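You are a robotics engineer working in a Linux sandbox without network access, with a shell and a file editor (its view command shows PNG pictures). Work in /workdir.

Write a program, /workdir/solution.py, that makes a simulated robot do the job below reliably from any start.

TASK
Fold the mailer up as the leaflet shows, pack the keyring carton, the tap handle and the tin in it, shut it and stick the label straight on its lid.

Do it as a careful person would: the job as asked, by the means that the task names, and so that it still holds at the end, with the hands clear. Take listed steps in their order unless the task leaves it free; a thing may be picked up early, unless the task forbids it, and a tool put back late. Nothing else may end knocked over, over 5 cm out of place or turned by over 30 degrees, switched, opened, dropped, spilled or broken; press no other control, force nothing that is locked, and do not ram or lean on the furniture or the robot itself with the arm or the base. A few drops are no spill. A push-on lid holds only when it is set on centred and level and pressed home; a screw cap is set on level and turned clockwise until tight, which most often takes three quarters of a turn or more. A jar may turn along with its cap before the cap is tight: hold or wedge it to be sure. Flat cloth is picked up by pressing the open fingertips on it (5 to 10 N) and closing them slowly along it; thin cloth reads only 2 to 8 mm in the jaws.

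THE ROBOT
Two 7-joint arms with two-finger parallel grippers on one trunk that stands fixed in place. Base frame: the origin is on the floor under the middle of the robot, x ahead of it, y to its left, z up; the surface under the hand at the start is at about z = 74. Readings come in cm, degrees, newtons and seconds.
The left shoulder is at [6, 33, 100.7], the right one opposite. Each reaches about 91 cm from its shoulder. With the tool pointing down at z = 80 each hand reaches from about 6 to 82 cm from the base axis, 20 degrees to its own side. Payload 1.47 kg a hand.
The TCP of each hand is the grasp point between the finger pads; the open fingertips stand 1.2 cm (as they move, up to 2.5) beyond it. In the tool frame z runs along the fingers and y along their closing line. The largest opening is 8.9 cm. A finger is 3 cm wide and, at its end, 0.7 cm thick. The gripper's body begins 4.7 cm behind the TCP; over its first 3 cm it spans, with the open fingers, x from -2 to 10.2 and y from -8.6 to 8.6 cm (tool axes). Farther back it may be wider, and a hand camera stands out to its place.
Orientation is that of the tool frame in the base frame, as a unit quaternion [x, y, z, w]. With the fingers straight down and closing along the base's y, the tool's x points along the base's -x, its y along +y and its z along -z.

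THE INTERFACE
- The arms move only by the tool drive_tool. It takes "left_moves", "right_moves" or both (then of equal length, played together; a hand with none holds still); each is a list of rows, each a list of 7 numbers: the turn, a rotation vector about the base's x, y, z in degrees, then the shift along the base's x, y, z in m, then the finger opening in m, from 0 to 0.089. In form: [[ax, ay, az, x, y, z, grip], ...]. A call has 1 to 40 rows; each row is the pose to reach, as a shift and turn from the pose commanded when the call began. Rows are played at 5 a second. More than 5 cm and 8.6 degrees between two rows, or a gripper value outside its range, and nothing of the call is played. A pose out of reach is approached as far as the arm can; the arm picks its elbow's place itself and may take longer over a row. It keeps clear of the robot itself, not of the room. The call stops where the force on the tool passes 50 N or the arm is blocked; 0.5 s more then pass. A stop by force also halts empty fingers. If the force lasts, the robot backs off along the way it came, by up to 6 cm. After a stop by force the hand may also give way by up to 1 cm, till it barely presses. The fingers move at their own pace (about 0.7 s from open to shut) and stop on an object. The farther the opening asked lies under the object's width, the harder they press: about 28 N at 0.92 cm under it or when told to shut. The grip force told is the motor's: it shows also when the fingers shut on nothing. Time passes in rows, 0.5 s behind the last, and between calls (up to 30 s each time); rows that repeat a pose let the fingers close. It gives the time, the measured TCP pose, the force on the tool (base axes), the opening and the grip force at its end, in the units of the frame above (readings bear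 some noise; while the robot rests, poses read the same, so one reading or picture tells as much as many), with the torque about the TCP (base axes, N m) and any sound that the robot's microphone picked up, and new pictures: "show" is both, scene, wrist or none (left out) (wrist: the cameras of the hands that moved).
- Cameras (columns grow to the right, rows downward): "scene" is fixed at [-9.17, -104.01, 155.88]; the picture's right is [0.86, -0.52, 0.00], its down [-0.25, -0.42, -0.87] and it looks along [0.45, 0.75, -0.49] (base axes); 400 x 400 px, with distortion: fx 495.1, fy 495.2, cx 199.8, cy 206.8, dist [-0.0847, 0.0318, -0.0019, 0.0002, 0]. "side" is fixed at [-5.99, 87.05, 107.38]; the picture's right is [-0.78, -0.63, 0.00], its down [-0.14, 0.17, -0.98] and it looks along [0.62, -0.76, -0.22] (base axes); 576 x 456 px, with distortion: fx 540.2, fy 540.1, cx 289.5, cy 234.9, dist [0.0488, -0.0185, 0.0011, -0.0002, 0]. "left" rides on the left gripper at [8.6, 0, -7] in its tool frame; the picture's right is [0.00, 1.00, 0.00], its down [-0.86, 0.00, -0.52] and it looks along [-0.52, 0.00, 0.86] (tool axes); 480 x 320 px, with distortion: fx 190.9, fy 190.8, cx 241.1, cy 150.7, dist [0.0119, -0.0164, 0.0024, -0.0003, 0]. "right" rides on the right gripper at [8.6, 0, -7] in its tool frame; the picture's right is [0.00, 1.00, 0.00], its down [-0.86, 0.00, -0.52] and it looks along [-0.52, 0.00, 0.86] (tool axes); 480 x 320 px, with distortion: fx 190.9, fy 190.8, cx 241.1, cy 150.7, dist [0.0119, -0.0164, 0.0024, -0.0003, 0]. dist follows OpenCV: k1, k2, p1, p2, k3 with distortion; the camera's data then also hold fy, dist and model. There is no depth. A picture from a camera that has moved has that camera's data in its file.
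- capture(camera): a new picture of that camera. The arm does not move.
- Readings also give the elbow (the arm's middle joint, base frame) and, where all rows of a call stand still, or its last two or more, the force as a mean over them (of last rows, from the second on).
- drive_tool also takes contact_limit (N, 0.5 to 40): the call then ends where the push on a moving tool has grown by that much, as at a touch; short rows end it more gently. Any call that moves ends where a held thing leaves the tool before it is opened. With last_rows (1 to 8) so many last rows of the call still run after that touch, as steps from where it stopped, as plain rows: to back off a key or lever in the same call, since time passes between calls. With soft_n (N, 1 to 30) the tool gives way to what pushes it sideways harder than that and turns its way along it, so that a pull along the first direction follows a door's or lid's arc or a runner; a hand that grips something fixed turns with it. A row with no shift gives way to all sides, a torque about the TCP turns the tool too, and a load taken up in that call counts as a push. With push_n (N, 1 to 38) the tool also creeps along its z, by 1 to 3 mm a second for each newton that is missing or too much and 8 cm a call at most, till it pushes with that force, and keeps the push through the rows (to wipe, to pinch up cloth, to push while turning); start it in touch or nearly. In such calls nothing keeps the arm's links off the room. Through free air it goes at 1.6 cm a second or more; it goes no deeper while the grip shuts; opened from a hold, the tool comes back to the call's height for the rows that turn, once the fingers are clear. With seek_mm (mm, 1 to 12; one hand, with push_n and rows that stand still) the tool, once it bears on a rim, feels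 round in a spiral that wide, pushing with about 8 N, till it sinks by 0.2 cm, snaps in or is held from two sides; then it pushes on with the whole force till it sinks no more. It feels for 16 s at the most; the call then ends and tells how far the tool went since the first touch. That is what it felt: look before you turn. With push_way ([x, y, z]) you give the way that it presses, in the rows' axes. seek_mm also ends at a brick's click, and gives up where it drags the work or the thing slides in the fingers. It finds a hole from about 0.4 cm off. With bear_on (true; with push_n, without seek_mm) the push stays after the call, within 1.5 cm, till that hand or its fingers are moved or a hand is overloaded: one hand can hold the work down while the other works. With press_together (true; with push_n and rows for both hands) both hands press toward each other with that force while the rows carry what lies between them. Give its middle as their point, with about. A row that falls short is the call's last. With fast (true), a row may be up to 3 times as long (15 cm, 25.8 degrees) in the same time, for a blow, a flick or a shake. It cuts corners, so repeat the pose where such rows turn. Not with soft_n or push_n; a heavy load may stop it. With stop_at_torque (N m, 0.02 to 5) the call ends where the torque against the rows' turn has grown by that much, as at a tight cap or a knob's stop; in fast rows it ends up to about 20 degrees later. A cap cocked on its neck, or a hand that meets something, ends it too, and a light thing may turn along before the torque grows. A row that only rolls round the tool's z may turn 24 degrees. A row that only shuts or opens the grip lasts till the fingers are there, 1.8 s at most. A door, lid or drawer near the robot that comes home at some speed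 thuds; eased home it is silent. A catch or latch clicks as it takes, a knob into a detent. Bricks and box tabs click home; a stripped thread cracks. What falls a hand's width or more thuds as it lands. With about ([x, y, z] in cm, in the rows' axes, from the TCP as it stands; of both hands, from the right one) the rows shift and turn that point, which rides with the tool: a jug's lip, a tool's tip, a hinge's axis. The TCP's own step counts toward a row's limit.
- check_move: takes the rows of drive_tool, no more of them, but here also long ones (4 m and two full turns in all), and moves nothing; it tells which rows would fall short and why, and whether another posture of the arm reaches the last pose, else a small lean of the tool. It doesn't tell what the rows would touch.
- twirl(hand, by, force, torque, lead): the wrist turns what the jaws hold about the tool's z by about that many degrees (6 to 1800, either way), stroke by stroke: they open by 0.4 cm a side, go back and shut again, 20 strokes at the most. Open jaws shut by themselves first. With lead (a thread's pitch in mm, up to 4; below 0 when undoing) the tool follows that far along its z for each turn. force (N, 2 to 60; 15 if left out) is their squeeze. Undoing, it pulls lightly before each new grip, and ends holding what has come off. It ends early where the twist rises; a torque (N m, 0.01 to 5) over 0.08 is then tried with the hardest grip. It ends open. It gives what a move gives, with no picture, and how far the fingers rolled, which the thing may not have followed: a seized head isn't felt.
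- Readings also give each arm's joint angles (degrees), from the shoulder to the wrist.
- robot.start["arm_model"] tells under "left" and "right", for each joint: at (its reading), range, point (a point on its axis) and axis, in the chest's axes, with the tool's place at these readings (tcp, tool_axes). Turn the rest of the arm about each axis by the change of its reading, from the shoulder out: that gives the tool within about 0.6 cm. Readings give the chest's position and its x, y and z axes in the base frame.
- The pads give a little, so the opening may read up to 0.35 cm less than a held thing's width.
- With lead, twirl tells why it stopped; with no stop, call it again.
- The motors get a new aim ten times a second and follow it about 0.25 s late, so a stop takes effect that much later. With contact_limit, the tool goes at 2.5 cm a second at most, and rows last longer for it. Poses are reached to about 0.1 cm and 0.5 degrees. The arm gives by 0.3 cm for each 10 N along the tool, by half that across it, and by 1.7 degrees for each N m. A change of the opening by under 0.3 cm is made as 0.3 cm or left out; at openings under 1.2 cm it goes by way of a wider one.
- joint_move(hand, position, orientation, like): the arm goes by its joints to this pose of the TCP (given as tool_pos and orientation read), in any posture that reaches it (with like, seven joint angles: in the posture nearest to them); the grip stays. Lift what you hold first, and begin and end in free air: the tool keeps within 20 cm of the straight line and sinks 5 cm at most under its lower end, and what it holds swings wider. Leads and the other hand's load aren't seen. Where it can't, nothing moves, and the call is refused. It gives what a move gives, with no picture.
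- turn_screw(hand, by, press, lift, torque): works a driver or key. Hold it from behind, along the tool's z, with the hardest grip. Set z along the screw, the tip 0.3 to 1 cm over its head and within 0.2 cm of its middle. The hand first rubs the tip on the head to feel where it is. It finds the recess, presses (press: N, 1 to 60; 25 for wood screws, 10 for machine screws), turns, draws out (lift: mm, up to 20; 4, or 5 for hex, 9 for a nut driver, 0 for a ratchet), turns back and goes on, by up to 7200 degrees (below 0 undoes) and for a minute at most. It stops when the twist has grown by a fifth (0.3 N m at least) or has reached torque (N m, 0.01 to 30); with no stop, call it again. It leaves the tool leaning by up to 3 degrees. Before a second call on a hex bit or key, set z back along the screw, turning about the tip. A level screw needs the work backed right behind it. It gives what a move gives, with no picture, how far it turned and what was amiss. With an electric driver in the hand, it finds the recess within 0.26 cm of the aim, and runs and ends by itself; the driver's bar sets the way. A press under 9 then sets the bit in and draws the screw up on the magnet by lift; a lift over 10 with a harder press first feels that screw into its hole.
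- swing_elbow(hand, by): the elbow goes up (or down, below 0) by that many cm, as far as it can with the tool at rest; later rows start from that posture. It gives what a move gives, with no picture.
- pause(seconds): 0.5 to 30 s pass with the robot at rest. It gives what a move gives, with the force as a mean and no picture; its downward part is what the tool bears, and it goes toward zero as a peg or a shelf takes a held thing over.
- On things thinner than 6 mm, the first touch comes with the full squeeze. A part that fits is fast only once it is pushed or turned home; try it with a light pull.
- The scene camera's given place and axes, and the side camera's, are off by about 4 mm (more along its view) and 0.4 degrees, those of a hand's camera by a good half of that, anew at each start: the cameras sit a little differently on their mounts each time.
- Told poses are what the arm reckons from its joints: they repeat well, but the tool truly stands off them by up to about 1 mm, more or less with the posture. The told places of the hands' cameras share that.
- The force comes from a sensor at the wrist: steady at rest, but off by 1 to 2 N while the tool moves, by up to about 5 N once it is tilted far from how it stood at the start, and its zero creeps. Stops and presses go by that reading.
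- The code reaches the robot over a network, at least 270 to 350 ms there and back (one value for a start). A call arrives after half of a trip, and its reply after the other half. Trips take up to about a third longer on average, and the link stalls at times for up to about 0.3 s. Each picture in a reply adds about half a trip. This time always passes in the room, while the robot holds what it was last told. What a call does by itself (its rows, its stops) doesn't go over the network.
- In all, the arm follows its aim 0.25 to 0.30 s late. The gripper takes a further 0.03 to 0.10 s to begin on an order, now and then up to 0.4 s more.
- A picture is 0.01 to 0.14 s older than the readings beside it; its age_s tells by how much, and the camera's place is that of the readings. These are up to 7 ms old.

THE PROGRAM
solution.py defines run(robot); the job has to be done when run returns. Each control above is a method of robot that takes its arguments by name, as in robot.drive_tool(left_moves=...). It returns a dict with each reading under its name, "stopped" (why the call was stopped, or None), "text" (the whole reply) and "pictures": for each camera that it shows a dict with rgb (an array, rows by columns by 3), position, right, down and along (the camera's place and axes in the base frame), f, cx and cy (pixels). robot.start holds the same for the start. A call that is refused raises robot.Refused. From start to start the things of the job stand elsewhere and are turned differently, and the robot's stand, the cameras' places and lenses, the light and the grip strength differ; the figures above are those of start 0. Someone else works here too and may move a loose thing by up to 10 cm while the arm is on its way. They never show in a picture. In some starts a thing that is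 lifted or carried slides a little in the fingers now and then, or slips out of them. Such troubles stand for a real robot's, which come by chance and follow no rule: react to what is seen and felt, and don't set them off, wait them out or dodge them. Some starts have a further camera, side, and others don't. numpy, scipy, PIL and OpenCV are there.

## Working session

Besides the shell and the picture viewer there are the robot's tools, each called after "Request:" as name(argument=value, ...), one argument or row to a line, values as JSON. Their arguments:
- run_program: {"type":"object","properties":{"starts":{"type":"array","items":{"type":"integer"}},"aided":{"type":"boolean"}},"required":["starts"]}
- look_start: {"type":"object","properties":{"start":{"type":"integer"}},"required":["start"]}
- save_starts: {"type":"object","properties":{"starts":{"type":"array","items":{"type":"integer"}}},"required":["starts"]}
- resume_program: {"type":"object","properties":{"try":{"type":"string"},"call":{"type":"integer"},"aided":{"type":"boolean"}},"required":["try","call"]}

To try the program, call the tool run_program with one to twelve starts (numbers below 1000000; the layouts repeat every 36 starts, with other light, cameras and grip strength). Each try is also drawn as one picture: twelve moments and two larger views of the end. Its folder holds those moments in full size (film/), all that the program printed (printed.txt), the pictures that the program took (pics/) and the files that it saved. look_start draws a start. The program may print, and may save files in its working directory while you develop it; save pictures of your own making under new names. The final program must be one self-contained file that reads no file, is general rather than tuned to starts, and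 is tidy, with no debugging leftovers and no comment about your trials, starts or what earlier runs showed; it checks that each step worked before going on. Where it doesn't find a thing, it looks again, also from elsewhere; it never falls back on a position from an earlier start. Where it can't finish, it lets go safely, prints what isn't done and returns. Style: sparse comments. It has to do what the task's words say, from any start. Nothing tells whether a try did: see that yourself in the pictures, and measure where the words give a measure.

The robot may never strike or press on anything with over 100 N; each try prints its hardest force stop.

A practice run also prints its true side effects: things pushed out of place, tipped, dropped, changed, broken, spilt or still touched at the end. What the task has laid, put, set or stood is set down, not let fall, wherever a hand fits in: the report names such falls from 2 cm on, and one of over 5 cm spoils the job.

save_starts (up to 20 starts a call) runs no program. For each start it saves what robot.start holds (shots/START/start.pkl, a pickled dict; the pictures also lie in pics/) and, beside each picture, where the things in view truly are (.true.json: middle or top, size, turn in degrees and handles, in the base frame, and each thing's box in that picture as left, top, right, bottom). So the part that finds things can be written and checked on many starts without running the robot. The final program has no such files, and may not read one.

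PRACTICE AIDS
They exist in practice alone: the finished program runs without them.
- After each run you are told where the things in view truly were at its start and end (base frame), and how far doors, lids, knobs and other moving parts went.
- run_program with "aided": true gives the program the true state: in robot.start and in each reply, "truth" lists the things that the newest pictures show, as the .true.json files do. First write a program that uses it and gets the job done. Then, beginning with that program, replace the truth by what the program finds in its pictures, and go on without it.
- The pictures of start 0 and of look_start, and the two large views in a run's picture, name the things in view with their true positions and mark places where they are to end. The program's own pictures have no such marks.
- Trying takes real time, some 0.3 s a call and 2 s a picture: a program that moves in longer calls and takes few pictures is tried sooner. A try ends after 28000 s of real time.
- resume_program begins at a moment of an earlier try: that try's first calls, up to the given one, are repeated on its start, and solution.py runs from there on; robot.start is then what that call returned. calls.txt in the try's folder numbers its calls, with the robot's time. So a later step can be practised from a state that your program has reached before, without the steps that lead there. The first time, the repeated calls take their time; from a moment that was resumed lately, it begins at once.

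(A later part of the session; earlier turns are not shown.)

```bash
cd /workdir && cat fold.py
```

```text
from core import *
import dev


def chain(a, c, r=INNER):
    return OUTER * ray(a) + TOP * ray(a + min(0.7 * c, 90)) + r * ray(a + c) + 0.14 * ray(a + c - 90) + [0, 0.14]


class Job:
    def __init__(self, robot):
        self.arms = Arms(robot)
        self.locate()

    def locate(self):
        r = self.arms.last
        for c in ('side', 'scene', 'left', 'right'):
            if 'mailer' not in dev.truth(r): r = self.arms.robot.capture(camera=c)
            T = dev.truth(r)
            if 'mailer' not in T and 'mailer left outer wall' in T and 'mailer right outer wall' in T:
                a, b = (np.array(T[f'mailer {h} outer wall']['centre'][:2]) for h in ('left', 'right'))
                self.box = Frame((a + b) / 2, np.degrees(np.arctan2(*(a - b)[::-1])) - 90)
                return self.box
        f = dev.tframe(r)
        self.box = Frame(f.o, f.psi)
        return self.box

    def note(self, tag, *cams):
        r = self.arms.last; ang = dev.angles(r); m = dev.truth(r).get('mailer')
        for c in cams:
            t = self.arms.robot.capture(camera=c); ang.update(dev.angles(t)); m = dev.truth(t).get('mailer', m)
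        seen = self.__dict__.setdefault('seen', {})
        a = ' '.join(f'{dev.short(n)}={v}' for n, v in sorted(ang.items()) if abs(v - seen.get(n, 0)) > 1)
        seen.update({n: v for n, v in ang.items() if abs(v - seen.get(n, 0)) > 1})
        at = f"@{m['centre'][0]},{m['centre'][1]},{m['yaw'] + 90:.0f},t{m['tilt']}" if m else ''
        print(f"{r['clock']:.0f} {tag}", *[HAND[s][0].upper() + ','.join(f'{v:.0f}' for v in self.arms.force(s)) for s in HAND], a, at if at != seen.get('at') else '')
        seen['at'] = at

    def rest(self, s):
        return self.box.tip([-8, s * 22, 24], tool(s, 20, 45), 3)

    def press(self, s, at, force):
        A = self.arms
        A.go({s: [at(8), at(1), at(1), at(-0.4)]}, dwell=1)
        f = A.force(s)[2]
        A.go({s: [A.shifted(s, -UP * np.clip((force - f) * 0.67 / max(f, 8), -0.5, 1.0))]}, dwell=1)
        self.note('held')

    def unpress(self, s):
        A = self.arms
        back = -A.cmd[s][1].apply([0, 0, 1])
        A.go({s: [A.shifted(s, UP * 2), A.shifted(s, UP * 2 + back * 8)]}, dwell=1)
        A.sync(s)

    def hold_base(self, s):
        self.press(s, lambda h: self.box.tip([0, -s * 0.5, h], tool(s, 45, 90), 4, x=-1.5), 25)

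    def hold_side(self, s):
        self.press(s, lambda h: self.box.tip([0, s * 18.5, h], tool(s, 50, 90), 7, x=-1.5), 25)

    def pry(self, s, spot, way, along, R, grip, push, lift=0.9):
        """One finger raises the card's edge by friction, then the other, still low, takes it over.

        Returns pose(shift, lean) for the low finger, the shift counted from the edge as it lay.
        """
        A, B = self.arms, self.box
        spot, way, along = (np.array([*p, 0.0]) for p in (spot, way, along))
        span = grip + 0.4
        x, y = np.copysign(1.5, R.apply([1, 0, 0]) @ way), np.copysign(span / 2, -R.apply([0, 1, 0]) @ along)
        w, tilt = B.R.apply(way), np.degrees(np.arcsin(lift / span))
        def pose(shift, lean, yaw=-4):
            turn = Rot.from_rotvec(np.cross(along, way) * np.radians(yaw)) * Rot.from_rotvec(np.cross(along, UP) * np.radians(lean))
            return B.tip(spot + shift, turn * R, grip, x, y)
        lead = span * sin(4)
        def ready(h): return pose(-way * (0.8 + lead) + UP * h, -1, 4)
        A.go({s: [ready(4), ready(0.5), ready(0.5), ready(-0.13)]}, dwell=2)
        sink = np.clip((4 - A.force(s)[2]) / 25, -0.15, 0.2)
        A.go({s: [A.shifted(s, -UP * sink)]}, dwell=7, push_n=push + 1, push_way=w.tolist())
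        d = B.R.inv().apply(A.pose(s)[0] - pose(-way * lead, -1, 4)[0])
        spot = spot + d
        self.note(f'edge {d @ way:.2f} {d[2]:.2f}')
        A.go({s: [pose(-way * lead + UP * 0.28, -1, 4)]}, dwell=1); self.note('unloaded')
        spot = spot + way * np.clip((push + A.force(s) @ w) / 17, -0.2, 0.35)
        A.go({s: [pose(-way * lead + UP * 0.28, -1, 4)] * 2 + [pose(-way * lead + UP * 0.38, tilt, 4)]}, turn=4); self.note('nudged')
        A.go({s: [pose(UP * 0.38, tilt, 0), pose(UP * 0.38, tilt, -4)]}); self.note('handed')
        return pose, tilt

    def wing_at(self, s, a, back=0):
        L, d = 15.2, ramp(a, 55, 80, 1.5, 2.5)
        r = L - d * cos(45) * (a > 90)
        p = [HALF_U + r * cos(a) + 0.14 * sin(a) + back, s * (10 - d * sin(45)), r * sin(a) - d * cos(45) * (a <= 90)]
        return self.box.tip(p, rz(s * ramp(a, 20, 70, 12, 0)) * tool(s, 45), 0, x=1.5)

    def lift_back(self, s, push=5.5):
        A, B = self.arms, self.box
        L, slant = 15.28, 18.7
        pose, tilt = self.pry(s, (HALF_U + L, s * 9.9), (-cos(slant), -s * sin(slant)), (-sin(slant), s * cos(slant)), tool(s, 0, slant), 2.6, push)
        def arc(a, back=0):
            shift = [L * (cos(a) - 1) + back, 0, L * sin(a) - 0.5 - ramp(a, 55, 80, 0, 1)]
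            return pose(np.array(shift), ramp(a, 10, 45, tilt, -45), ramp(a, 10, 60, -4, -slant))
        for b in (35, 70):
            A.go({s: [arc(a) for a in np.arange(b - 30, b + 1, 2.5)]}); self.note(f'BW {b}')
        A.go({s: [arc(a, 0.5) for a in range(60, 29, -10)] + [arc(25, 2)]}, dwell=1)
        A.sync(s); self.note('BW A', 'side')

    def back_wall(self, s):
        A, B = self.arms, self.box
        def at(a): return self.wing_at(s, a)
        A.go({s: [self.wing_at(s, 22, 2)] + [at(a) for a in range(25, 61, 5)]}); self.note('BW 60')
        A.go({s: [at(a) for a in range(65, 91, 5)]}); self.note('BW 90', 'side')
        A.go({s: [at(a) for a in range(95, 136, 5)]}); self.note('BW 135')
        def low(a, r=6.0): return B.tip([HALF_U + r * cos(a) + 0.14 * sin(a), s * 5, 0.14 + r * sin(a) - 0.14 * cos(a) + 0.3], tool(s, 30), 0, x=1.5)
        A.go({s: [low(133, 10), low(135, 7), low(140), low(145), low(150), low(155), low(160), low(164)]}, dwell=3); self.note('BW 150', 'side')
        A.go({s: [low(168), low(172)]}, dwell=10); self.note('BW 160', 'side')
        A.go({s: [low(172)]}, dwell=15); self.note('BW 160', 'side')
        A.go({s: [low(135, 7), low(133, 10)] + [at(a) for a in range(130, 69, -10)]})
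        A.go({s: [A.shifted(s, B.R.apply([1, s * 12, 4]))]}); self.note('BW free', 'side')

    def front_at(self, s, a, back=0):
        d = 1.2
        r = WALL - d * (a > 90)
        p = [-HALF_U - r * cos(a) - 0.14 * sin(a) - back, s * 3, 0.14 + r * sin(a) - 0.14 * cos(a) - d * (a <= 90)]
        return self.box.tip(p, tool(s, 0, 0, ramp(a, 90, 130, 0, 10)), 0, x=-1.5)

    def lift_front(self, s, push=9):
        A, B = self.arms, self.box
        pose, tilt = self.pry(s, (-HALF_U - WALL, s * 2), (1, 0), (0, -s), tool(s), 3.6, push, 0.8)
        def arc(a, back=0): return pose(np.array([WALL * (1 - cos(a)) + ramp(a, 20, 45, 0.05, -0.2) - back, 0, WALL * sin(a) - 0.4]), tilt)
        for b in (35, 65):
            A.go({s: [arc(a) for a in range(b - 25, b + 1, 5)]}); self.note(f'FW {b}')
        A.go({s: [arc(a, 0.5) for a in (50, 35)] + [arc(25, 1.5)]}, dwell=1); A.sync(s); self.note('FW A')

    def front_wall(self, s):
        A, B = self.arms, self.box
        def at(a): return self.front_at(s, a)
        A.go({s: [B.tip([-15, s * 3, 12], tool(s)), self.front_at(s, 20, 1.5)] + [at(a) for a in range(20, 136, 5)]}, dwell=8); self.note('FW 135')
        A.go({s: [at(a) for a in range(125, 59, -10)] + [B.tip([-11, s * 8, 13], tool(s, 10))]}); self.note('FW free', 'side')

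    def back_ear(self, s):
        A, B = self.arms, self.box
        def at(u, v, h, swing, lean): return B.tip([HALF_U + u, s * (EAR_V + v), h], rz(s * swing) * tool(s, lean, 90), 0)
        A.go({s: [at(4.5, 11, 9, -8, 50), at(4.5, 7, 4, -8, 54), at(4.5, 3.5, 2.1, -8, 54)]})
        A.go({s: [at(0, 3.5, 2.1, -8, 54), at(-1.8, 3.2, 2.1, 8, 55)]}, step=1.2); self.note('ear 45', 'side')
        A.go({s: [at(-3, 2.6, 2.1, 35, 56), at(-3.7, 1.2, 2.4, 52, 51)]}, step=1.2); self.note('ear 90', 'side')
        A.go({s: [at(-3.7, -1, 2.6, 62, 49), at(-2.9, -2.8, 2.6, 72, 49), at(-1.2, -3.4, 2.3, 78, 51)]}, step=1.2, dwell=5); self.note('ear 170', 'side')
        A.go({s: [at(-4, -3.4, 3.5, 75, 49), at(-6, -2.5, 6, 70, 49), at(-8, -1, 11, 60, 45), at(-8, 6, 14, 30, 45)]}, step=2); self.note('ear free', 'scene')

    def front_ear(self, s):
        A, B = self.arms, self.box
        Q = tool(s, 25, 0, 5)
        def at(u, v, h): return B.tip([-HALF_U - u, s * (EAR_V + v), h], Q, 0)
        A.go({s: [at(5.5, 3.6, 11), at(5.5, 3.6, 2.4)]})
        A.go({s: [at(u, v, 2.4) for u, v in ((1, 3.6), (-1, 3.3), (-2.6, 2.4), (-3.2, 0.6))]}, step=1.2); self.note('ear 100')
        A.go({s: [at(u, v, 2.4) for u, v in ((-3.5, -1.2), (-3.6, -2.6), (-3.2, -3.4), (-2.4, -3.5))]}, step=1, dwell=3); self.note('ear 160', 'side')
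        A.go({s: [at(-3.8, -3.2, 3), at(-4.2, -2.8, 6), at(-4.2, -1.5, 9), at(-5, 3, 13)]}, step=2); self.note('ear free', 'scene')

    def grip_front(self, s):
        A, B = self.arms, self.box
        R = tool(s, 46, 90)
        def at(d, g, out=0, down=0): return B.tip([-HALF_U - out, s * (4.2 + d * sin(46)), 4.7 + d * cos(46) - down], R, g)
        A.go({s: [at(14, 5, 1), at(0, 5, 1), at(0, 2, 0.2), at(0, 0)]}, dwell=3)
        A.go({s: [at(0, 0, 0, 0.5)]}, dwell=1); self.note(f'grip {A.opening(s)}')

    def raise_side(self, s):
        A, B = self.arms, self.box
        full = OUTER + TOP + INNER
        pose, tilt = self.pry(s, (1.5, s * (HALF_V + full)), (0, -s), (-1, 0), tool(s, 0, 90), 3.6, 7, 0.8)
        def arc(a, c, lean=tilt, yaw=-4):
            p = chain(a, c)
            return pose(np.array([0, s * (p[0] - full), p[1] - 0.3]), lean, yaw)
        A.go({s: [arc(a, c) for a, c in ((2, 5), (3, 9), (4, 14), (6, 22), (10, 30), (16, 36))]}, step=0.8); self.note('side 16/36')
        A.go({s: [arc(18, 36, -28), arc(18, 36, -28, 0), arc(18, 36, -28, 4)]}); self.note('deeper')
        def at(a, c, roll, g=0, u=-1, pitch=8):
            p = chain(a, c) - [0, 2.5] if a + c < 90 else chain(a, c, 4.1)
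            return B.tip([u, s * (HALF_V + p[0] + 1.5 * sin(roll) + 0.4 * cos(roll)), p[1]], tool(s, 0, roll, pitch), g)
        A.go({s: [at(30, 38, 90, 3.6, -0.5, 22), at(42, 40, 90, 2.5, -1.2, 18), at(52, 42, 80, 0, -1.4, 16)]}, step=1.2); self.note('side 52/42', 'side')
        A.go({s: [at(62, 42, 60, 0, -1.4, 16), at(72, 42, 40, 0, -1.4, 16), at(82, 42, 20, 0, -1.2, 13), at(90, 42, 0)]}, step=1.2); self.note('outer 90', 'side')
        A.go({s: [at(90, c, 0) for c in (50, 60, 70, 80, 92)]}, step=1, dwell=2); self.note('roll 92', 'side')

    def close_side(self, s):
        A, B = self.arms, self.box
        def jaw(v, h, g, finger=-1, lean=0): return B.tip([-0.6, s * (HALF_V + v), h], tool(s, lean, 0, 7), g, y=s * finger * g / 2)
        p = chain(90, 82, 4.1)
        A.go({s: [jaw(*p, g) for g in (0, 1.5, 3, 4.5, 6, 7.2, 7.2, 7.2)]}, step=1.5); self.note('straddle', 'side')
        A.go({s: [jaw(-4.5, 5.5, 7.2), jaw(-4.5, 5.5, 7.2), jaw(-4.5, 5.2, 6), jaw(-4.5, 4.8, 5), jaw(-4.3, 4, 4.5), jaw(-3.9, 2.8, 4.1)]}, step=0.8); self.note('down', 'side')
        A.go({s: [jaw(0.14, 2.8, g, 1) for g in (3.5, 3, 2.5, 2, 1.5)] + [jaw(0.14, 2.8, 0.6, 1)]}, dwell=3)
        self.note(f'pinched {A.opening(s)}', 'side')
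        A.go({s: [A.shifted(s, 0, 2.5), A.shifted(s, 0, 2.5), A.shifted(s, UP * 6.5, 2.5)]}); self.note('side free', 'side', 'scene')
        def top(h): return B.tip([-0.6, s * 8.6, h], tool(s, 0, 35), 0)
        A.go({s: [top(9), top(9), top(7.5), top(7), top(6.5), top(6)]}, dwell=2); self.note('pressed', 'side')
        A.go({s: [top(12)]})

    def square_back(self, s):
        A, B = self.arms, self.box
        A.go({s: [B.tip([2, s * 22, 14], tool(s, 45, 30), 0), B.tip([14, s * 20, 13], tool(s, 45), 0), self.wing_at(s, 62, 1)]})
        A.go({s: [self.wing_at(s, a) for a in range(64, 100, 5)]}, dwell=6); self.note('square', 'side')
        A.go({s: [self.wing_at(s, a) for a in (95, 85, 75)] + [B.tip([10, s * 22, 14], tool(s, 45), 0)]}); self.note('squared', 'side')

    def pack(self, name):
        A, s = self.arms, 1
        t = None
        for c in ('scene', 'side', 'left'):
            t = t or dev.truth(A.robot.capture(camera=c)).get(name)
        width, thick = t['size'][1:]
        pitch, roll, u, floor = {'keyring carton': (8, 0, 0.45, CARD), 'tin': (8, 0, -0.5, CARD + 1.7), 'tap handle': (0, 90, -0.7, CARD + 3.5)}[name]
        spot = np.array(t['centre'][:2])
        home = np.degrees(np.arctan2(*(spot - [6, 33 * s])[::-1]))
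        yaw = home + 40 if name == 'tin' else home + 20 + (t['yaw'] - home - 20) % 180
        F, R = Frame(spot, yaw), tool(s, 0, 0, pitch)
        low = 0.6
        A.go({s: [A.shifted(s, UP * (TABLE + 29 - A.cmd[s][0][2]))]})
        A.travel(s, F.tip([0, 0, 26], R, width + 2))
        A.go({s: [F.tip([0, 0, 4], R, width + 2), F.tip([0, 0, low], R, width + 2), F.tip([0, 0, low], R, width + 0.3), F.tip([0, 0, low], R, width - 1)]}, dwell=3)
        self.note(f'grip {A.opening(s)}')
        A.loaded = True
        A.go({s: [A.shifted(s, UP * 26)]})
        B, Q = self.box, tool(s, 0, roll, pitch or 14)
        def at(h, g=width - 1, back=0): return B.tip([u - back, 0, floor + low + h], Q, width)[:2] + (g,)
        A.travel(s, at(26 - floor, back=4))
        A.go({s: [at(11, back=2), at(6, back=0.8), at(1.5)]}); self.note('above', 'side')
        A.go({s: [at(-0.5)]}, contact_limit=4); self.note(f'down {B.local(A.pose(s)[0]) - B.local(at(0)[0])}', 'side')
        A.loaded = False
        A.go({s: [A.shifted(s, 0, width + 0.5)] * 3 + [at(6, width + 0.5, 0.8), at(11, width + 0.5, 2), at(20, width + 0.5, 4)]}); self.note('packed', 'side', 'left')

    def pinch_wall(self, s):
        A, B = self.arms, self.box
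        R = tool(s, 0, 0, 20)
        def at(d, g, down=0, out=0): return B.tip([-1.6 - out, s * 8.98, 4.5 + d - down], R, g)
        A.travel(s, at(10, 4, 0, 4))
        A.go({s: [at(5, 4, 0, 0.5), at(3.5, 4)]})
        A.go({s: [at(0, 4), at(0, 2), at(0, 0)]}, dwell=3)
        A.go({s: [at(0, 0, 0.4)]}, dwell=1); self.note(f'wall {A.opening(s)}')

    def wing(self, s):
        A, B = self.arms, self.box
        def at(u, v, swing, h=11.8): return B.tip([HALF_U + u, s * (8.22 + v), h], rz(s * swing) * tool(s, 48, 90), 0)
        A.travel(s, at(3, 12, -8, 17))
        A.go({s: [at(3, 4.8, -8)]})
        A.go({s: [at(0, 4.8, -8), at(-2.5, 4.4, 8)]}, step=1.2); self.note('wing 45', 'side')
        A.go({s: [at(-4.2, 3.2, 30), at(-5, 1.2, 45)]}, step=1.2); self.note('wing 90', 'side')
        A.go({s: [at(-4.7, -1.5, 55), at(-3.5, -3.4, 62), at(-1.6, -4.3, 66)]}, step=1.2, dwell=8); self.note('wing 160', 'side')
        A.go({s: [at(-4.5, -4, 62), at(-7, -2.5, 55, 13), at(-9, 1, 45, 16), at(-9, 8, 25, 18)]}, step=2); self.note('wing free', 'side', 'scene')

    def flap(self, s):
        A, B = self.arms, self.box
        top = 0.135 + WALL + LID
        def at(a, g, out=0):
            r = 3.6 + out * cos(75)
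            return B.tip([HALF_U - 0.4 - r * sin(a), s * (4.5 + out * sin(75)), top + r * cos(a)], ry(-a) * tool(s, 75, 270), g)
        A.travel(s, B.tip([0, s * 20, 27], tool(s, 10, 200), 5))
        A.travel(s, at(0, 5, 10))
        A.go({s: [at(0, 5), at(0, 1.5), at(0, 0.7)]}, dwell=2); self.note('caged', 'side')
        A.go({s: [at(a, 0.7) for a in range(8, 97, 8)]}, dwell=5); self.note('flap 96', 'side')
        A.go({s: [at(a, 0.7) for a in (85, 70, 55)] + [at(55, 3), at(55, 3), at(55, 3, 8)]}); self.note('flap free', 'side', 'scene')

    def backstop(self, s):
        A, B = self.arms, self.box
        R = rz(-s * 14) * tool(s, 50, 0, -18)
        def at(u, out=0): return B.tip(np.array([HALF_U + u, s * 3, 4.2]) - R.apply([0, 0, out]), R, 0)
        A.travel(s, B.tip([7, s * 21, 17], R, 0))
        A.go({s: [at(3.5, 12), at(3.5), at(1.4)]}, dwell=1); self.note('backstop', 'side')

    def shut(self, s):
        A, B = self.arms, self.box
        hinge = np.array([HALF_U, 0.135 + WALL])
        def along(a): return np.array([-sin(a), cos(a)])
        def on_flap(lid, flap, up=0, pitch=4, lap=1.7):
            p = hinge + LID * along(lid) + FLAP * along(lid + flap) + 0.14 * along(lid + flap - 90) - lap * along(max(lid + flap, 90 + pitch))
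            return B.tip([p[0], -s * 2.6, p[1] + up], tool(s, 12, 0, pitch), 0, x=-1.5)
        def on_lid(lid, gap=0.3):
            p = hinge + 8.3 * along(lid) + gap * along(lid - 90)
            return B.tip([p[0], 0, p[1]], tool(s, 0, 0, 5), 0)
        A.travel(s, B.tip([-3, s * 8, 28], tool(s, 12, 0, 4), 0))
        A.go({s: [on_flap(7, 44, 4), on_flap(7, 44, 1), on_flap(8, 50)]}); self.note('flap touched', 'side')
        A.go({s: [on_flap(10, 62), on_flap(13, 76), on_flap(17, 92), on_flap(24, 108), on_flap(32, 120)]}, step=1); self.note('lid 30', 'side')
        A.go({s: [on_flap(*p) for p in ((38, 126), (45, 130), (50, 131))]}, step=0.8); self.note('lid 52', 'side')
        A.go({s: [on_flap(*p) for p in ((56, 131), (62, 128), (66, 124))]}, step=0.8, dwell=10); self.note('lid 62', 'side')
        A.go({s: [on_flap(62, 115), on_flap(61, 100), on_flap(60, 90), B.tip([-8, 0, 15], tool(s, 0, 0, 5), 0)]}, step=1); self.note('B off', 'side')
        A.go({s: [on_lid(50, 1), on_lid(55)] + [on_lid(a) for a in (62, 68, 74, 80, 86, 90, 92)]}, step=0.8, dwell=10); self.note('lid 90', 'side')
        A.go({s: [A.shifted(s, UP * 8)]}, dwell=3); self.note('lid free', 'side', 'scene')

    def turn_box(self, goal):
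        A, B = self.arms, self.box
        R = tool(1, 0, 90)
        def at(F, h): return F.tip([0, 0, 7 + h], R, 6)
        A.travel(1, at(B, 7))
        A.go({1: [at(B, 1), at(B, 1), at(B, -0.6)]}, dwell=1); self.note('on lid')
        A.go({1: [at(goal, -0.6)]}, step=1.5, turn=5, dwell=1); self.note('turned')
        A.go({1: [at(goal, 6), goal.tip([0, 18, 18], tool(1, 40, 180), 0)]})

    def lab(self, tag, *cams):
        t = dev.truth(self.arms.last).get('label')
        for c in cams:
            t = dev.truth(self.arms.robot.capture(camera=c)).get('label', t)
        print(tag, *[HAND[s][0].upper() + ','.join(f'{v:.0f}' for v in self.arms.force(s)) for s in HAND], self.arms.opening(-1), t and (t['centre'], t['yaw'] + 90, t['tilt'], t['foot_top_z']))

    def label_pose(self, F, swing, slope, shift, g):
        R = rx(-slope) * rz(-swing) * tool(-1, 90, 180)
        return F.tip(np.array([-0.1 - 3 * cos(swing), -2.6, 0]) + shift, R, g, x=-1.5)

    def take_label(self, F, swing):
        A = self.arms
        def at(slope, v=0, h=0, g=0, u=0): return self.label_pose(F, swing, slope, [u, v, h], g)
        A.travel(-1, at(40, -10, 14, 2.4, -5))
        A.go({-1: [at(14, -6, 1.5, 2.4, -6 * sin(swing)), at(14, 0, 0.1, 2.4)]}, dwell=1); self.lab('at', 'right', 'side')
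        A.go({-1: [at(14, 0, 0.1, 1), at(14, 0, 0.1)]}, dwell=3); self.lab('shut', 'right')
        for slope, v, h in ((25, 0.1, 0.5), (35, 0.3, 1), (45, 0.7, 1.8), (45, 1.4, 3), (45, 2.2, 4.4), (45, 2.5, 7)):
            A.go({-1: [at(slope, v, h)]}, step=0.5, turn=4, dwell=1); self.lab(f'peel {h}', *['right'] * (h in (1, 3, 7)))
        A.go({-1: [at(45, 0, 12, 0, -3)]}); self.lab('up', 'side', 'scene')

    def lay_label(self, swing):
        A, B = self.arms, self.box
        F = Frame(B.at([0.2, -1.9, 0]), B.yaw, TABLE + 7.0)
        def at(slope, v=0, h=0, g=0, u=0): return self.label_pose(F, swing, slope, [u, v, h], g)
        def thumb(v, h, u=0): return F.tip([u, v, h], tool(1, 40, 270), 0, x=1.5)
        A.travel(-1, at(45, 1.5, 10)); self.lab('above', 'side', 'right')
        for slope, v, h in ((45, 1.8, 5.5), (45, 1.4, 4.5), (43, 0.8, 3.2), (40, 0.4, 2.2), (36, 0.2, 1.5), (33, 0.15, 1.1)):
            A.go({-1: [at(slope, v, h)]}, step=0.6, dwell=1); self.lab(f'lay {h}', *['side'] * (h in (4.5, 2.2, 1.1)))
        A.travel(1, thumb(6, 5))
        A.go({1: [thumb(2.5, 1.5), thumb(2.5, 0.5), thumb(2.5, -0.5)]}, step=1, dwell=2); self.lab('held', 'side')
        A.go({-1: [at(33, 0.15 + 0.5 * sin(33), 1.1 + 0.5 * cos(33), 1.4)]}, dwell=3); self.lab('open', 'side', 'right')
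        for d in (0.7, 1.5, 3, 6):
            A.go({-1: [at(33, 0.45 - d, 1.5 + 0.1 * d, 1.4, -0.3 * d)]}, step=0.5, dwell=1); self.lab(f'back {d}', *['side'] * (d in (1.5, 6)))
        A.go({1: [thumb(2.5, 3)]}); self.lab('off', 'side', 'scene', 'right')

    def clear(self, s, grip=None):
        A = self.arms
        back = -A.cmd[s][1].apply([0, 0, 1])
        A.go({s: ([A.shifted(s, 0, grip)] * 2 if grip else []) + [A.shifted(s, UP * 2, grip), A.shifted(s, UP * 2 + back * 10, grip)]})
```

```bash
cd /workdir && cat runs/042_start0/solution.py; echo ------; cat runs/042_start0/printed.txt | tail -20; echo -----; cat model.py; echo ------; cat geo.py; echo -----; cat dev.py; echo ----; cat vis.py; echo; cat summ.py; cat crop.py
```

```text
import sys; sys.path.insert(0,'/workdir')
from fold import *
def run(robot):
    J=Job(robot); A=J.arms; B=J.box; s=-1
    hinge = np.array([HALF_U, 0.135 + WALL])
    def along(a): return np.array([-sin(a), cos(a)])
    R=rz(-14)*tool(1,55,0,-18)
    def on_lid(lid, gap=0.5,r=6.5):
        p = hinge + r * along(lid) + gap * along(lid - 90)
        return B.tip([p[0], 5.5, p[1]], R, 0,x=1.5)
    A.go({1:[A.shifted(1,B.R.apply([1,0.5,0])),A.shifted(1,B.R.apply([0.5,2,5])),on_lid(56,2)]}); J.note('over','side')
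    A.go({1:[on_lid(56),on_lid(60),on_lid(64)]},step=0.8); J.note('lid 64','side')
    A.go({-1:[A.shifted(-1,B.R.apply([-1,0,0.5])),A.shifted(-1,B.R.apply([-2,-1,2])),A.shifted(-1,B.R.apply([-5,-8,7]))]},step=1.5); J.note('B off','side')
    A.go({1:[on_lid(a) for a in (70,76,82,88,92,95)]},step=0.8,dwell=5); J.note('lid 90','side')
    A.go({1:[A.shifted(1,UP*4)]},dwell=5); J.note('free','side')
    robot.pause(seconds=20); J.note('end','side','scene')
------
485 over L-0,-0,-0 R-1,-1,8 BW=90 FW=90 LFE=90 LIW=88 LLW=95 LOW=90 LWT=92 L=52 RLW=97 RWT=93 TF=115 @44.0,-0.6,-10,t0
487 lid 64 L3,-0,3 R-2,-0,8 L=63 
491 B off L1,-0,2 R0,-0,0 TF=106 @44.0,-0.6,-9,t0
494 lid 90 L-3,3,26 R0,-0,-0 L=92 TF=88 @43.9,-0.5,-9,t0
497 free L-0,-0,-0 R0,-0,0  @43.8,-0.4,-8,t0
497 end L-0,-0,-0 R0,-0,0  
-----
from core import *


def mirrored(half): return half + [(u, -v) for u, v in half[::-1]]


def make_panels():
    """name: (parent, point on the crease, outward direction, outline), all as the blank lies flat."""
    panels = {
        'base': (None, None, None, mirrored([(-5.15, 9.33), (5.15, 9.33)])),
        'front': ('base', (-5.15, 0), (-1, 0), mirrored([(-5.15, 9), (-11.98, 9), (-11.98, 1), (-11.25, 0.7), (-10.98, 0.01)])),
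        'back': ('base', (5.15, 0), (1, 0), mirrored([(5.15, 9), (11.98, 9)])),
        'lid': ('back', (11.98, 0), (1, 0), mirrored([(11.98, 8.22), (21.92, 8.22)])),
        'flap': ('lid', (21.92, 0), (1, 0), mirrored([(21.92, 7.8), (26.2, 7.8), (27.47, 7.27), (28, 6)]))}
    for s in HAND:
        def add(name, parent, v, outline):
            panels[name, s] = parent, (0, s * v), (0, s), [(a, s * b) for a, b in outline]
        add('outer', 'base', 9.33, [(-5.15, 9.33), (5.15, 9.33), (5.15, 16.12), (-5.15, 16.12)])
        add('top', ('outer', s), 16.12, [(-4.8, 16.12), (4.8, 16.12), (4.8, 16.82), (-4.8, 16.82)])
        add('inner', ('top', s), 16.82, [(-4.8, 16.82), (4.8, 16.82), (4.5, 23.4), (-4.5, 23.4)])
        for name, e in (('front', -1), ('back', 1)):
            add(name + ' ear', name, 9, [(e * 5.5, 9), (e * 11.65, 9), (e * 11.65, 11.2), (e * 10.3, 13.6), (e * 5.5, 13.6)])
        add('wing', 'lid', 8.22, [(12.1, 8.22), (21, 8.22), (19, 14.1), (16.3, 14.1), (15, 12.7), (13.5, 11)])
    return panels


PANELS = make_panels()


def fold(angles):
    """name: (matrix, shift) that takes a panel from the flat blank's middle plane to its place."""
    places = {}
    for name, (parent, point, out, _) in PANELS.items():
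        if parent is None:
            places[name] = np.eye(3), UP * CARD / 2
            continue
        M, t = places[parent]
        turn = Rot.from_rotvec(np.cross([*out, 0], UP) * np.radians(angles.get(name, 0))).as_matrix()
        point = np.array([*point, 0.0])
        places[name] = M @ turn, t + M @ (point - turn @ point)
    return places


def outlines(angles):
    return {name: np.array(PANELS[name][3]) @ M[:, :2].T + t for name, (M, t) in fold(angles).items()}
------
from model import *
def box(x,y,t,res=0.35):
    g=[np.linspace(a,b,max(2,int((b-a)/res)+1)) for a,b in (x,y,t)]
    P=np.stack(np.meshgrid(*g,indexing='ij'),-1); m=np.ones(P.shape[:3],bool); m[1:-1,1:-1,1:-1]=False
    return P[m]
_c={}
def hand(g):
    g=round(g,1)
    if g in _c: return _c[g]
    T=tip_length(g); parts={}
    def two(P): return np.r_[P,P*[1,-1,1]]
    parts['pad']=two(np.r_[box((-1.5,1.5),(g/2,g/2+0.4),(0,4),0.2),box((-1.5,1.5),(g/2,g/2+0.65),(0.4,4),0.2),box((-0.8,0.8),(g/2,g/2+1.2),(1.0,4.5),0.25)])
    L=[]; W=6+0.29*g
    for t in np.arange(4.5,10,0.3):
        w=np.interp(t,[4.5,6.6,8,10],[g/2+1.2,W,W,5.3]); L.append(box((-1.5 if t<5.5 else -2,1.5 if t<5.5 else 2),(max(g/2*(6.9-t)/2.4,0),w),(t,t+0.01)))
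    parts['link']=two(np.concatenate(L))
    parts['body']=np.r_[box((-2,3.7),(-5.3,5.3),(T+4.7,T+7.5),0.5),box((-5.7,3.7),(-5.3,5.3),(T+7.5,T+14),0.5),box((-4.5,4.5),(-4.5,4.5),(T+14,T+26),0.7)]
    parts['cam']=np.r_[box((7.5,10.2),(-2.2,2.2),(T+6.5,T+10),0.4),box((3.7,7.5),(-0.8,0.8),(T+9,T+13),0.5)]
    _c[g]={k:np.c_[P[:,:2],T-P[:,2]] for k,P in parts.items()}; return _c[g]
def polydist(Q,poly):
    a=np.array(poly,float); b=np.roll(a,-1,0); d=b-a
    t=np.clip(((Q[:,None]-a)*d).sum(-1)/(d*d).sum(-1),0,1); D=np.linalg.norm(Q[:,None]-a-t[...,None]*d,axis=-1).min(1)
    cross=((a[:,1]>Q[:,None,1])!=(b[:,1]>Q[:,None,1]))&(Q[:,None,0]<a[:,0]+d[:,0]*(Q[:,None,1]-a[:,1])/np.where(d[:,1]==0,1e-9,d[:,1]))
    return np.where(cross.sum(1)%2==1,0,D)
O=Frame((0,0),0,0)
def gaps(pose,angles,limit=1.0,only=None):
    p,R,g=pose; out={}; pl=fold(angles)
    for part,P in hand(g).items():
        W=R.apply(P)+p
        if W[:,2].min()<limit and not only: out[part,'table']=W[:,2].min()
        for name,(M,t) in pl.items():
            if only and name not in only: continue
            Q=(W-t)@M; k=np.abs(Q[:,2])<limit+0.14
            o=np.array(PANELS[name][3]); k&=(Q[:,:2]>o.min(0)-limit).all(1)&(Q[:,:2]<o.max(0)+limit).all(1)
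            if k.any():
                d=np.hypot(polydist(Q[k,:2],o),np.maximum(np.abs(Q[k,2])-0.135,0))
                if d.min()<limit: out[part,name]=d.min()
    return out
def pushed(pose,angles,name,top=178,step=1):
    """raises the panel's angle till the hand is clear of it"""
    kids=[name]
    for n,v in PANELS.items():
        if v[0] in kids: kids.append(n)
    while angles.get(name,0)<top and gaps(pose,angles,0.04,kids): angles[name]=angles.get(name,0)+step
    return angles.get(name,0)
def dense(way,step=0.4,turn=3):
    A=Arms.__new__(Arms); A.cmd={1:way[0]}
    return [way[0]]+A.rows({1:way[1:]},step,turn)[1]
def nm(n): return n if isinstance(n,str) else f'{n[0]}{n[1]:+d}'
def trace(way,angles,name=None,limit=0.8,skip=()):
    angles=dict(angles)
    for k in range(len(way)-1):
        worst={}
        for pose in dense(way[k:k+2]):
            if name: pushed(pose,angles,name)
            for key,d in gaps(pose,angles,limit).items(): worst[key]=min(worst.get(key,9),d)
        print(k+1,angles.get(name,''),' '.join(f'{a}/{nm(b)}:{d:.1f}' for (a,b),d in worst.items() if (a,b) not in skip and not (a=='pad' and b==name)))
-----
import numpy as np, json, pickle
from scipy.spatial.transform import Rotation as Rot, Slerp
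DOWN=Rot.from_quat([0,1,0,0])
def rz(d): return Rot.from_euler('z',d,degrees=True)
def ry(d): return Rot.from_euler('y',d,degrees=True)
def rx(d): return Rot.from_euler('x',d,degrees=True)
def axes(z,y):
    z=np.array(z,float); z/=np.linalg.norm(z); y=np.array(y,float); y-=z*(y@z); y/=np.linalg.norm(y)
    return Rot.from_matrix(np.c_[np.cross(y,z),y,z])
class Bot:
    def __init__(s,robot):
        s.r=robot; s.last=robot.start; s.cmd={}; s.grip={}
        for h in ('left','right'):
            s.sync(h); s.grip[h]=min(8.9,s.last[h+'_opening'])
    def sync(s,h):
        s.cmd[h]=(np.array(s.last[h+'_tool_pos'],float),Rot.from_quat(s.last[h+'_orientation']))
    def pos(s,h): return np.array(s.last[h+'_tool_pos'],float)
    def force(s,h): return np.array(s.last[h+'_ft_force'],float)
    def go(s,left=None,right=None,step=3.0,turn=8.0,show=None,hold=0,**kw):
        """left/right: lists of (p,R,grip) waypoints of equal length"""
        ways={h:w for h,w in (('left',left),('right',right)) if w is not None}
        ways={h:([w] if isinstance(w,tuple) else w) for h,w in ways.items()}
        cur={h:(s.cmd[h][0],s.cmd[h][1],s.grip[h]) for h in ways}
        rows={h:[] for h in ways}
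        for k in range(len(next(iter(ways.values())))):
            nxt={}; n=1
            for h in ways:
                p,R,g=ways[h][k]; p0,R0,g0=cur[h]
                p=p0 if p is None else np.array(p,float); R=R0 if R is None else R; g=g0 if g is None else g
                nxt[h]=(p,R,g)
                n=max(n,int(np.ceil(np.linalg.norm(p-p0)/step-1e-6)),int(np.ceil(np.degrees((R*R0.inv()).magnitude())/turn-1e-6)))
            for h in ways:
                p,R,g=nxt[h]; p0,R0,g0=cur[h]; rv=(R*R0.inv()).as_rotvec()
                for i in range(1,n+1):
                    t=i/n; rows[h].append((p0+(p-p0)*t,Rot.from_rotvec(rv*t)*R0,g0+(g-g0)*t))
            cur=nxt
        for h in ways: rows[h]+=[rows[h][-1]]*hold
        N=len(next(iter(rows.values())))
        for a in range(0,N,40):
            args={}
            for h in ways:
                p0,R0=s.cmd[h]
                args[h+'_moves']=[[*map(float,np.degrees((R*R0.inv()).as_rotvec())),*map(float,(p-p0)/100),float(np.clip(g/100,0,0.089))] for p,R,g in rows[h][a:a+40]]
            if show and a+40>=N: args['show']=show
            s.last=s.r.drive_tool(**args,**kw)
            for h in ways:
                p,R,g=rows[h][a:a+40][-1]; s.cmd[h]=(p,R); s.grip[h]=g
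            if s.last['stopped']:
                if 'as much as was asked' not in s.last['stopped']: print('STOPPED',s.last['stopped'])
                for h in ('left','right'): s.sync(h)
                return s.last
        for h in ways:
            e=np.linalg.norm(s.pos(h)-s.cmd[h][0]); ea=np.degrees((Rot.from_quat(s.last[h+'_orientation'])*s.cmd[h][1].inv()).magnitude())
            if 'push_n' in kw: s.sync(h)
            elif 'out of reach' in s.last['text']:
                print('  short',h,round(e,2),round(ea,1), s.last[h+'_joint angles'],notes(s.last)); s.sync(h)
        return s.last
    def snap(s,cam):
        r=s.r.capture(camera=cam); s.cap=r; return r
def truth(r): 
    t=r.get('truth',[])
    if isinstance(t,dict): t=t.get('things',t)
    return {x['name']:x for x in t}
def angles(r):
    return {n.replace('mailer ',''):round(t['now']) for n,t in truth(r).items() if 'now' in t}
class Frame:
    def __init__(s,o,psi): s.o=np.array([o[0],o[1],74.0]); s.psi=psi; s.R=rz(psi)
    def p(s,u,v,w): return s.o+s.R.apply([u,v,w])
    def inv(s,p): return s.R.inv().apply(np.array(p)-s.o)
def tframe(r):
    T=truth(r); m=T['mailer']; psi=np.radians(m['yaw']+90); o=np.array(m['centre'][:2])
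    a=[np.arctan2(*((np.array(t['pivot'][:2])-o)[::-1]))+(np.pi/2 if 'right' in n else -np.pi/2) for n,t in T.items() if 'inner' in n or 'wall top' in n]
    d=[(x-psi+np.pi)%(2*np.pi)-np.pi for x in a]; d=[x for x in d if abs(x)<0.02]
    if d: psi+=np.mean(d)
    return Frame(o,np.degrees(psi))
def short(n): return ''.join(w[0] for w in n.split()).upper()
def rep(b,tag=''):
    r=b.last; T=truth(r); m=T.get('mailer')
    a=' '.join(f'{short(n)}={v}' for n,v in sorted(angles(r).items()) if v!=0)
    print(f"[{r['clock']:.0f}] {tag} L{np.round(b.force('left'),1).tolist()} R{np.round(b.force('right'),1).tolist()} | {a} |",(m['centre'],m['yaw'],m['tilt']) if m else '')

def notes(r):
    return [l[:250] for l in r['text'].split('\n') if not l.startswith(('left_','right_','clock','chest','left joints','right joints','truth'))]
def reach(g): return float(np.interp(g,[0,3,6,7.5,8.9],[2.45,2.47,2.08,1.72,1.2]))
def tipw(F,uvw,R,g=0,at=(0,0)):
    """pose whose fingertip point (tool x,y = at) is at uvw; R in frame F"""
    R=F.R*R
    return (F.p(*uvw)-R.apply([at[0],at[1],reach(g)]),R,g)
FING=np.array([[x,y*s,-z] for x in (-1.5,1.5) for s in (-1,1) for z in np.arange(0,4.01,0.1) for y in (0.4,)]+
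              [[x,s*min(0.4+z,1.2),-z] for x in (-0.8,0.8) for s in (-1,1) for z in np.arange(0,4.01,0.1)])
def touch(hinge,out,a,R,r,L):
    """tip-centre position (frame coords) so that shut fingers touch the outer face of a panel at angle a, tip at radius r"""
    hinge=np.array(hinge,float); out=np.array(out,float); c,s=np.cos(np.radians(a)),np.sin(np.radians(a))
    rad=out*c+np.array([0,0,s]); n=-out*s+np.array([0,0,c])
    P=R.apply(FING); k=P@rad+r<=L
    if not k.any(): k=P@rad<=(P@rad).min()+0.05
    return hinge+rad*r-n*(0.14+(P[k]@n).max())
def low(R): return -R.apply(FING)[:,2].min()
import os,time
def ticket(tag):
    k=0
    while True:
        try: os.makedirs(f'/tmp/tickets/{tag}_{k}'); return k
        except FileExistsError: k+=1
def brief(b,tag='',h=('left','right')):
    r=b.last; a=' '.join(f'{short(n)}={v}' for n,v in sorted(angles(r).items()) if v!=0); m=truth(r).get('mailer')
    print(f"{r['clock']:.0f} {tag}",*[x[0].upper()+','.join(f'{v:.0f}' for v in b.force(x)) for x in h],a,(f"@{m['centre'][0]},{m['centre'][1]},{m['yaw']+90:.0f},t{m['tilt']}" if m else ''))
----
import numpy as np, cv2, json
from PIL import Image
def load(f):
    c=json.load(open(f.replace('.png','.json')))
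    c={k:(np.array(v) if isinstance(v,list) else v) for k,v in c.items()}
    c['rgb']=np.array(Image.open(f).convert('RGB')); return c
def project(c,P):
    d=np.asarray(P,float)-c['position']; z=d@c['along']
    z=np.where(z>1e-3,z,np.nan)
    x=(d@c['right'])/z; y=(d@c['down'])/z
    k1,k2,p1,p2,k3=c.get('dist',np.zeros(5)); r2=x*x+y*y
    s=1+k1*r2+k2*r2**2+k3*r2**3
    xd=x*s+2*p1*x*y+p2*(r2+2*x*x); yd=y*s+p1*(r2+2*y*y)+2*p2*x*y
    xd=np.where(r2<3.2,xd,np.nan)
    return np.stack([c['f']*xd+c['cx'],c.get('fy',c['f'])*yd+c['cy']],-1)
def rect(c,o,psi,ur,vr,res,z):
    u=np.arange(ur[1],ur[0],-res); v=np.arange(vr[1],vr[0],-res)
    U,V=np.meshgrid(u,v,indexing='ij'); cs,sn=np.cos(np.radians(psi)),np.sin(np.radians(psi))
    P=np.stack([o[0]+U*cs-V*sn,o[1]+U*sn+V*cs,np.full_like(U,z)],-1)
    q=np.nan_to_num(project(c,P),nan=-10).astype(np.float32)
    return cv2.remap(c['rgb'],q[...,0],q[...,1],cv2.INTER_CUBIC)

import json,glob,sys
def things(s):
    out={}
    for f in sorted(glob.glob(f'shots/{s}/pics/*.true.json')):
        for t in json.load(open(f))['things']:
            out.setdefault(t['name'],t)
    return out
if __name__=='__main__':
    for n,t in things(sys.argv[1]).items():
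        t=dict(t); t.pop('box',None); print(t)
import sys,glob
from PIL import Image, ImageDraw
run=glob.glob(f'runs/{sys.argv[1]}*')[0]; n=int(sys.argv[2]); box=tuple(map(int,sys.argv[3].split(','))); sc=float(sys.argv[4]); fs=sys.argv[5:]
if fs[0].startswith('last'):
    _,cam,k=fs[0].split(':'); fs=sorted(glob.glob(f'{run}/pics/*_{cam}.png'))[-int(k):]
else: fs=[f'{run}/pics/{f}.png' for f in fs]
w,h=int((box[2]-box[0])*sc),int((box[3]-box[1])*sc)
M=Image.new('RGB',(w*n,h*((len(fs)+n-1)//n)))
for k,f in enumerate(fs):
    i=Image.open(f).convert('RGB').crop(box).resize((w,h),Image.LANCZOS); ImageDraw.Draw(i).text((3,3),f.split('/')[-1],fill=(255,255,0)); M.paste(i,((k%n)*w,(k//n)*h))
M.save('/tmp/m.png')
```

```bash
cd /workdir && cat solution.py; echo -----; ls runs; for r in 025 033 035 036 038 041; do echo "== $r"; cat runs/${r}_start0/solution.py; done
```

```text
import sys; sys.path.insert(0,'/workdir')
from fold import *
def run(robot):
    J=Job.__new__(Job); A=J.arms=Arms(robot); B=J.box=Frame((43.8,-0.4),-8.2)
    A.go({-1:[B.tip([-4,-24,24],tool(-1,10,60),0)]})
    J.turn_box(Frame((47,0),25)); J.box=Frame((47,0),25)
    try: print(J.locate().o,J.box.yaw)
    except KeyError: pass
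    J.take_label(Frame((54.5,-34.6),29,81.55),30)
    J.lay_label(30)
-----
003_start0
004_start24
005_start25
006_start25
007_start25
008_start25
009_start25
010_start24
011_start24
012_start24
013_start0
013_start1
013_start22
013_start25
014_start0
014_start25
014_start36
014_start61
014_start72
014_start97
015_start25
015_start61
015_start97
016_start0
017_start0
017_start108
017_start36
017_start72
018_start0
019_start0
019_start108
019_start36
019_start72
020_start0
021_start0
021_start36
022_start0
022_start36
023_start0
023_start36
024_start0
025_start0
026_start0
027_start0
028_start0
029_start0
030_start0
031_start0
032_start0
033_start0
034_start0
035_start0
036_start0
037_start0
038_start0
039_start0
040_start0
041_start0
042_start0
043_start0
044_start0
045_start0
046_start0
== 025
import sys; sys.path.insert(0,'/workdir')
from fold import *
def run(robot):
    J=Job(robot); A=J.arms; B=J.box
    A.go({1:[B.tip([0,8,16],tool(1,45,90),4)],-1:[B.tip([-15,-5,12],tool(-1),0)]})
    J.hold_base(1); J.locate()
    J.lift_front(-1)
    A.go({-1:[A.shifted(-1,UP*8),B.tip([0,-22,12],tool(-1),0),B.tip([21,-12,10],tool(-1),0)]}); J.locate()
    J.lift_back(-1)
    J.unpress(1); J.locate()
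    J.hold_side(1); J.locate()
    J.back_wall(-1)
    A.go({-1:[B.tip([-10,-22,14],tool(-1),0)]}); J.locate()
    J.front_wall(-1)
    A.go({-1:[B.tip([0,-24,13],tool(-1,30,45),0)]}); J.locate()
    J.ear(-1,1); J.ear(-1,-1)
    J.unpress(1); B=J.locate()
    A.go({-1:[B.tip([0,-22,12],tool(-1,40,50),7)],1:[B.tip([0,24,13],tool(1,50,90),0)]}); J.locate()
    J.hold_side(-1); J.locate()
    J.ear(1,1); J.ear(1,-1)
== 033
import sys; sys.path.insert(0,'/workdir')
from fold import *
def run(robot):
    J=Job(robot); A=J.arms
    for s in (1,-1):
        if s<0:
            J.grip_front(-s); J.locate()
            J.front_ear(s); B=J.locate()
            A.go({s:[B.tip([-3,s*23,12],tool(s,0,45),3.6)]})
            J.raise_side(s)
        J.close_side(s); B=J.locate()
        A.go({s:[B.tip([-6,s*17,16],tool(s,25,60),0)]})
        J.clear(-s,4); A.sync(-s); B=J.locate()
        A.go({-s:[B.tip([-10,-s*17,15],tool(-s,25,30),0)]}); J.note('clear','side','scene')
== 035
import sys; sys.path.insert(0,'/workdir')
from fold import *
def run(robot):
    J=Job(robot); A=J.arms
    for n in ('keyring carton','tin','tap handle'):
        J.pack(n); B=J.locate()
    A.go({1:[B.tip([-8,14,20],tool(1,20,60),0)]})
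    J.pinch_wall(-1); J.locate(); J.wing(1); J.locate()
    J.clear(-1,4); A.sync(-1); J.locate()
    J.pinch_wall(1); J.locate(); J.wing(-1); J.locate()
    J.flap(-1)
== 036
import sys; sys.path.insert(0,'/workdir')
from fold import *
def run(robot):
    J=Job(robot); A=J.arms; B=J.box
    A.go({1:[B.tip([-8,14,24],tool(1,20,60),0)]})
    J.pinch_wall(-1); J.locate(); J.wing(1); J.locate()
    J.clear(-1,4); A.sync(-1); B=J.locate()
    A.go({-1:[B.tip([-7,-20,18],tool(-1,25,30),0)]})
    J.pinch_wall(1); J.locate(); J.wing(-1); J.locate()
    J.flap(-1)
== 038
import sys; sys.path.insert(0,'/workdir')
from fold import *
def run(robot):
    J=Job(robot); A=J.arms; B=J.box
    p,R,g=B.tip([0,-20,27],tool(-1,10,90),0)
    A.last=robot.joint_move(hand='right',position=p.tolist(),orientation=R.as_quat().tolist(),like=[20,-10,0,120,0,60,-70]); A.sync(-1)
    print(A.last['clock'],A.last['right_joint angles'])
    J.flap(-1)
    print(A.last['right_joint angles'])
    J.clear(1,4); A.sync(1); B=J.locate()
    J.backstop(1); J.locate()
    J.shut(-1)
    J.clear(1); robot.pause(seconds=10); J.note('end','side','scene')
== 041
import sys; sys.path.insert(0,'/workdir')
from fold import *
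def run(robot):
    J=Job(robot); A=J.arms; B=J.box
    J.backstop(1); J.locate()
    J.shut(-1); J.clear(1)
    robot.pause(seconds=20); J.note('end','side','scene')
```

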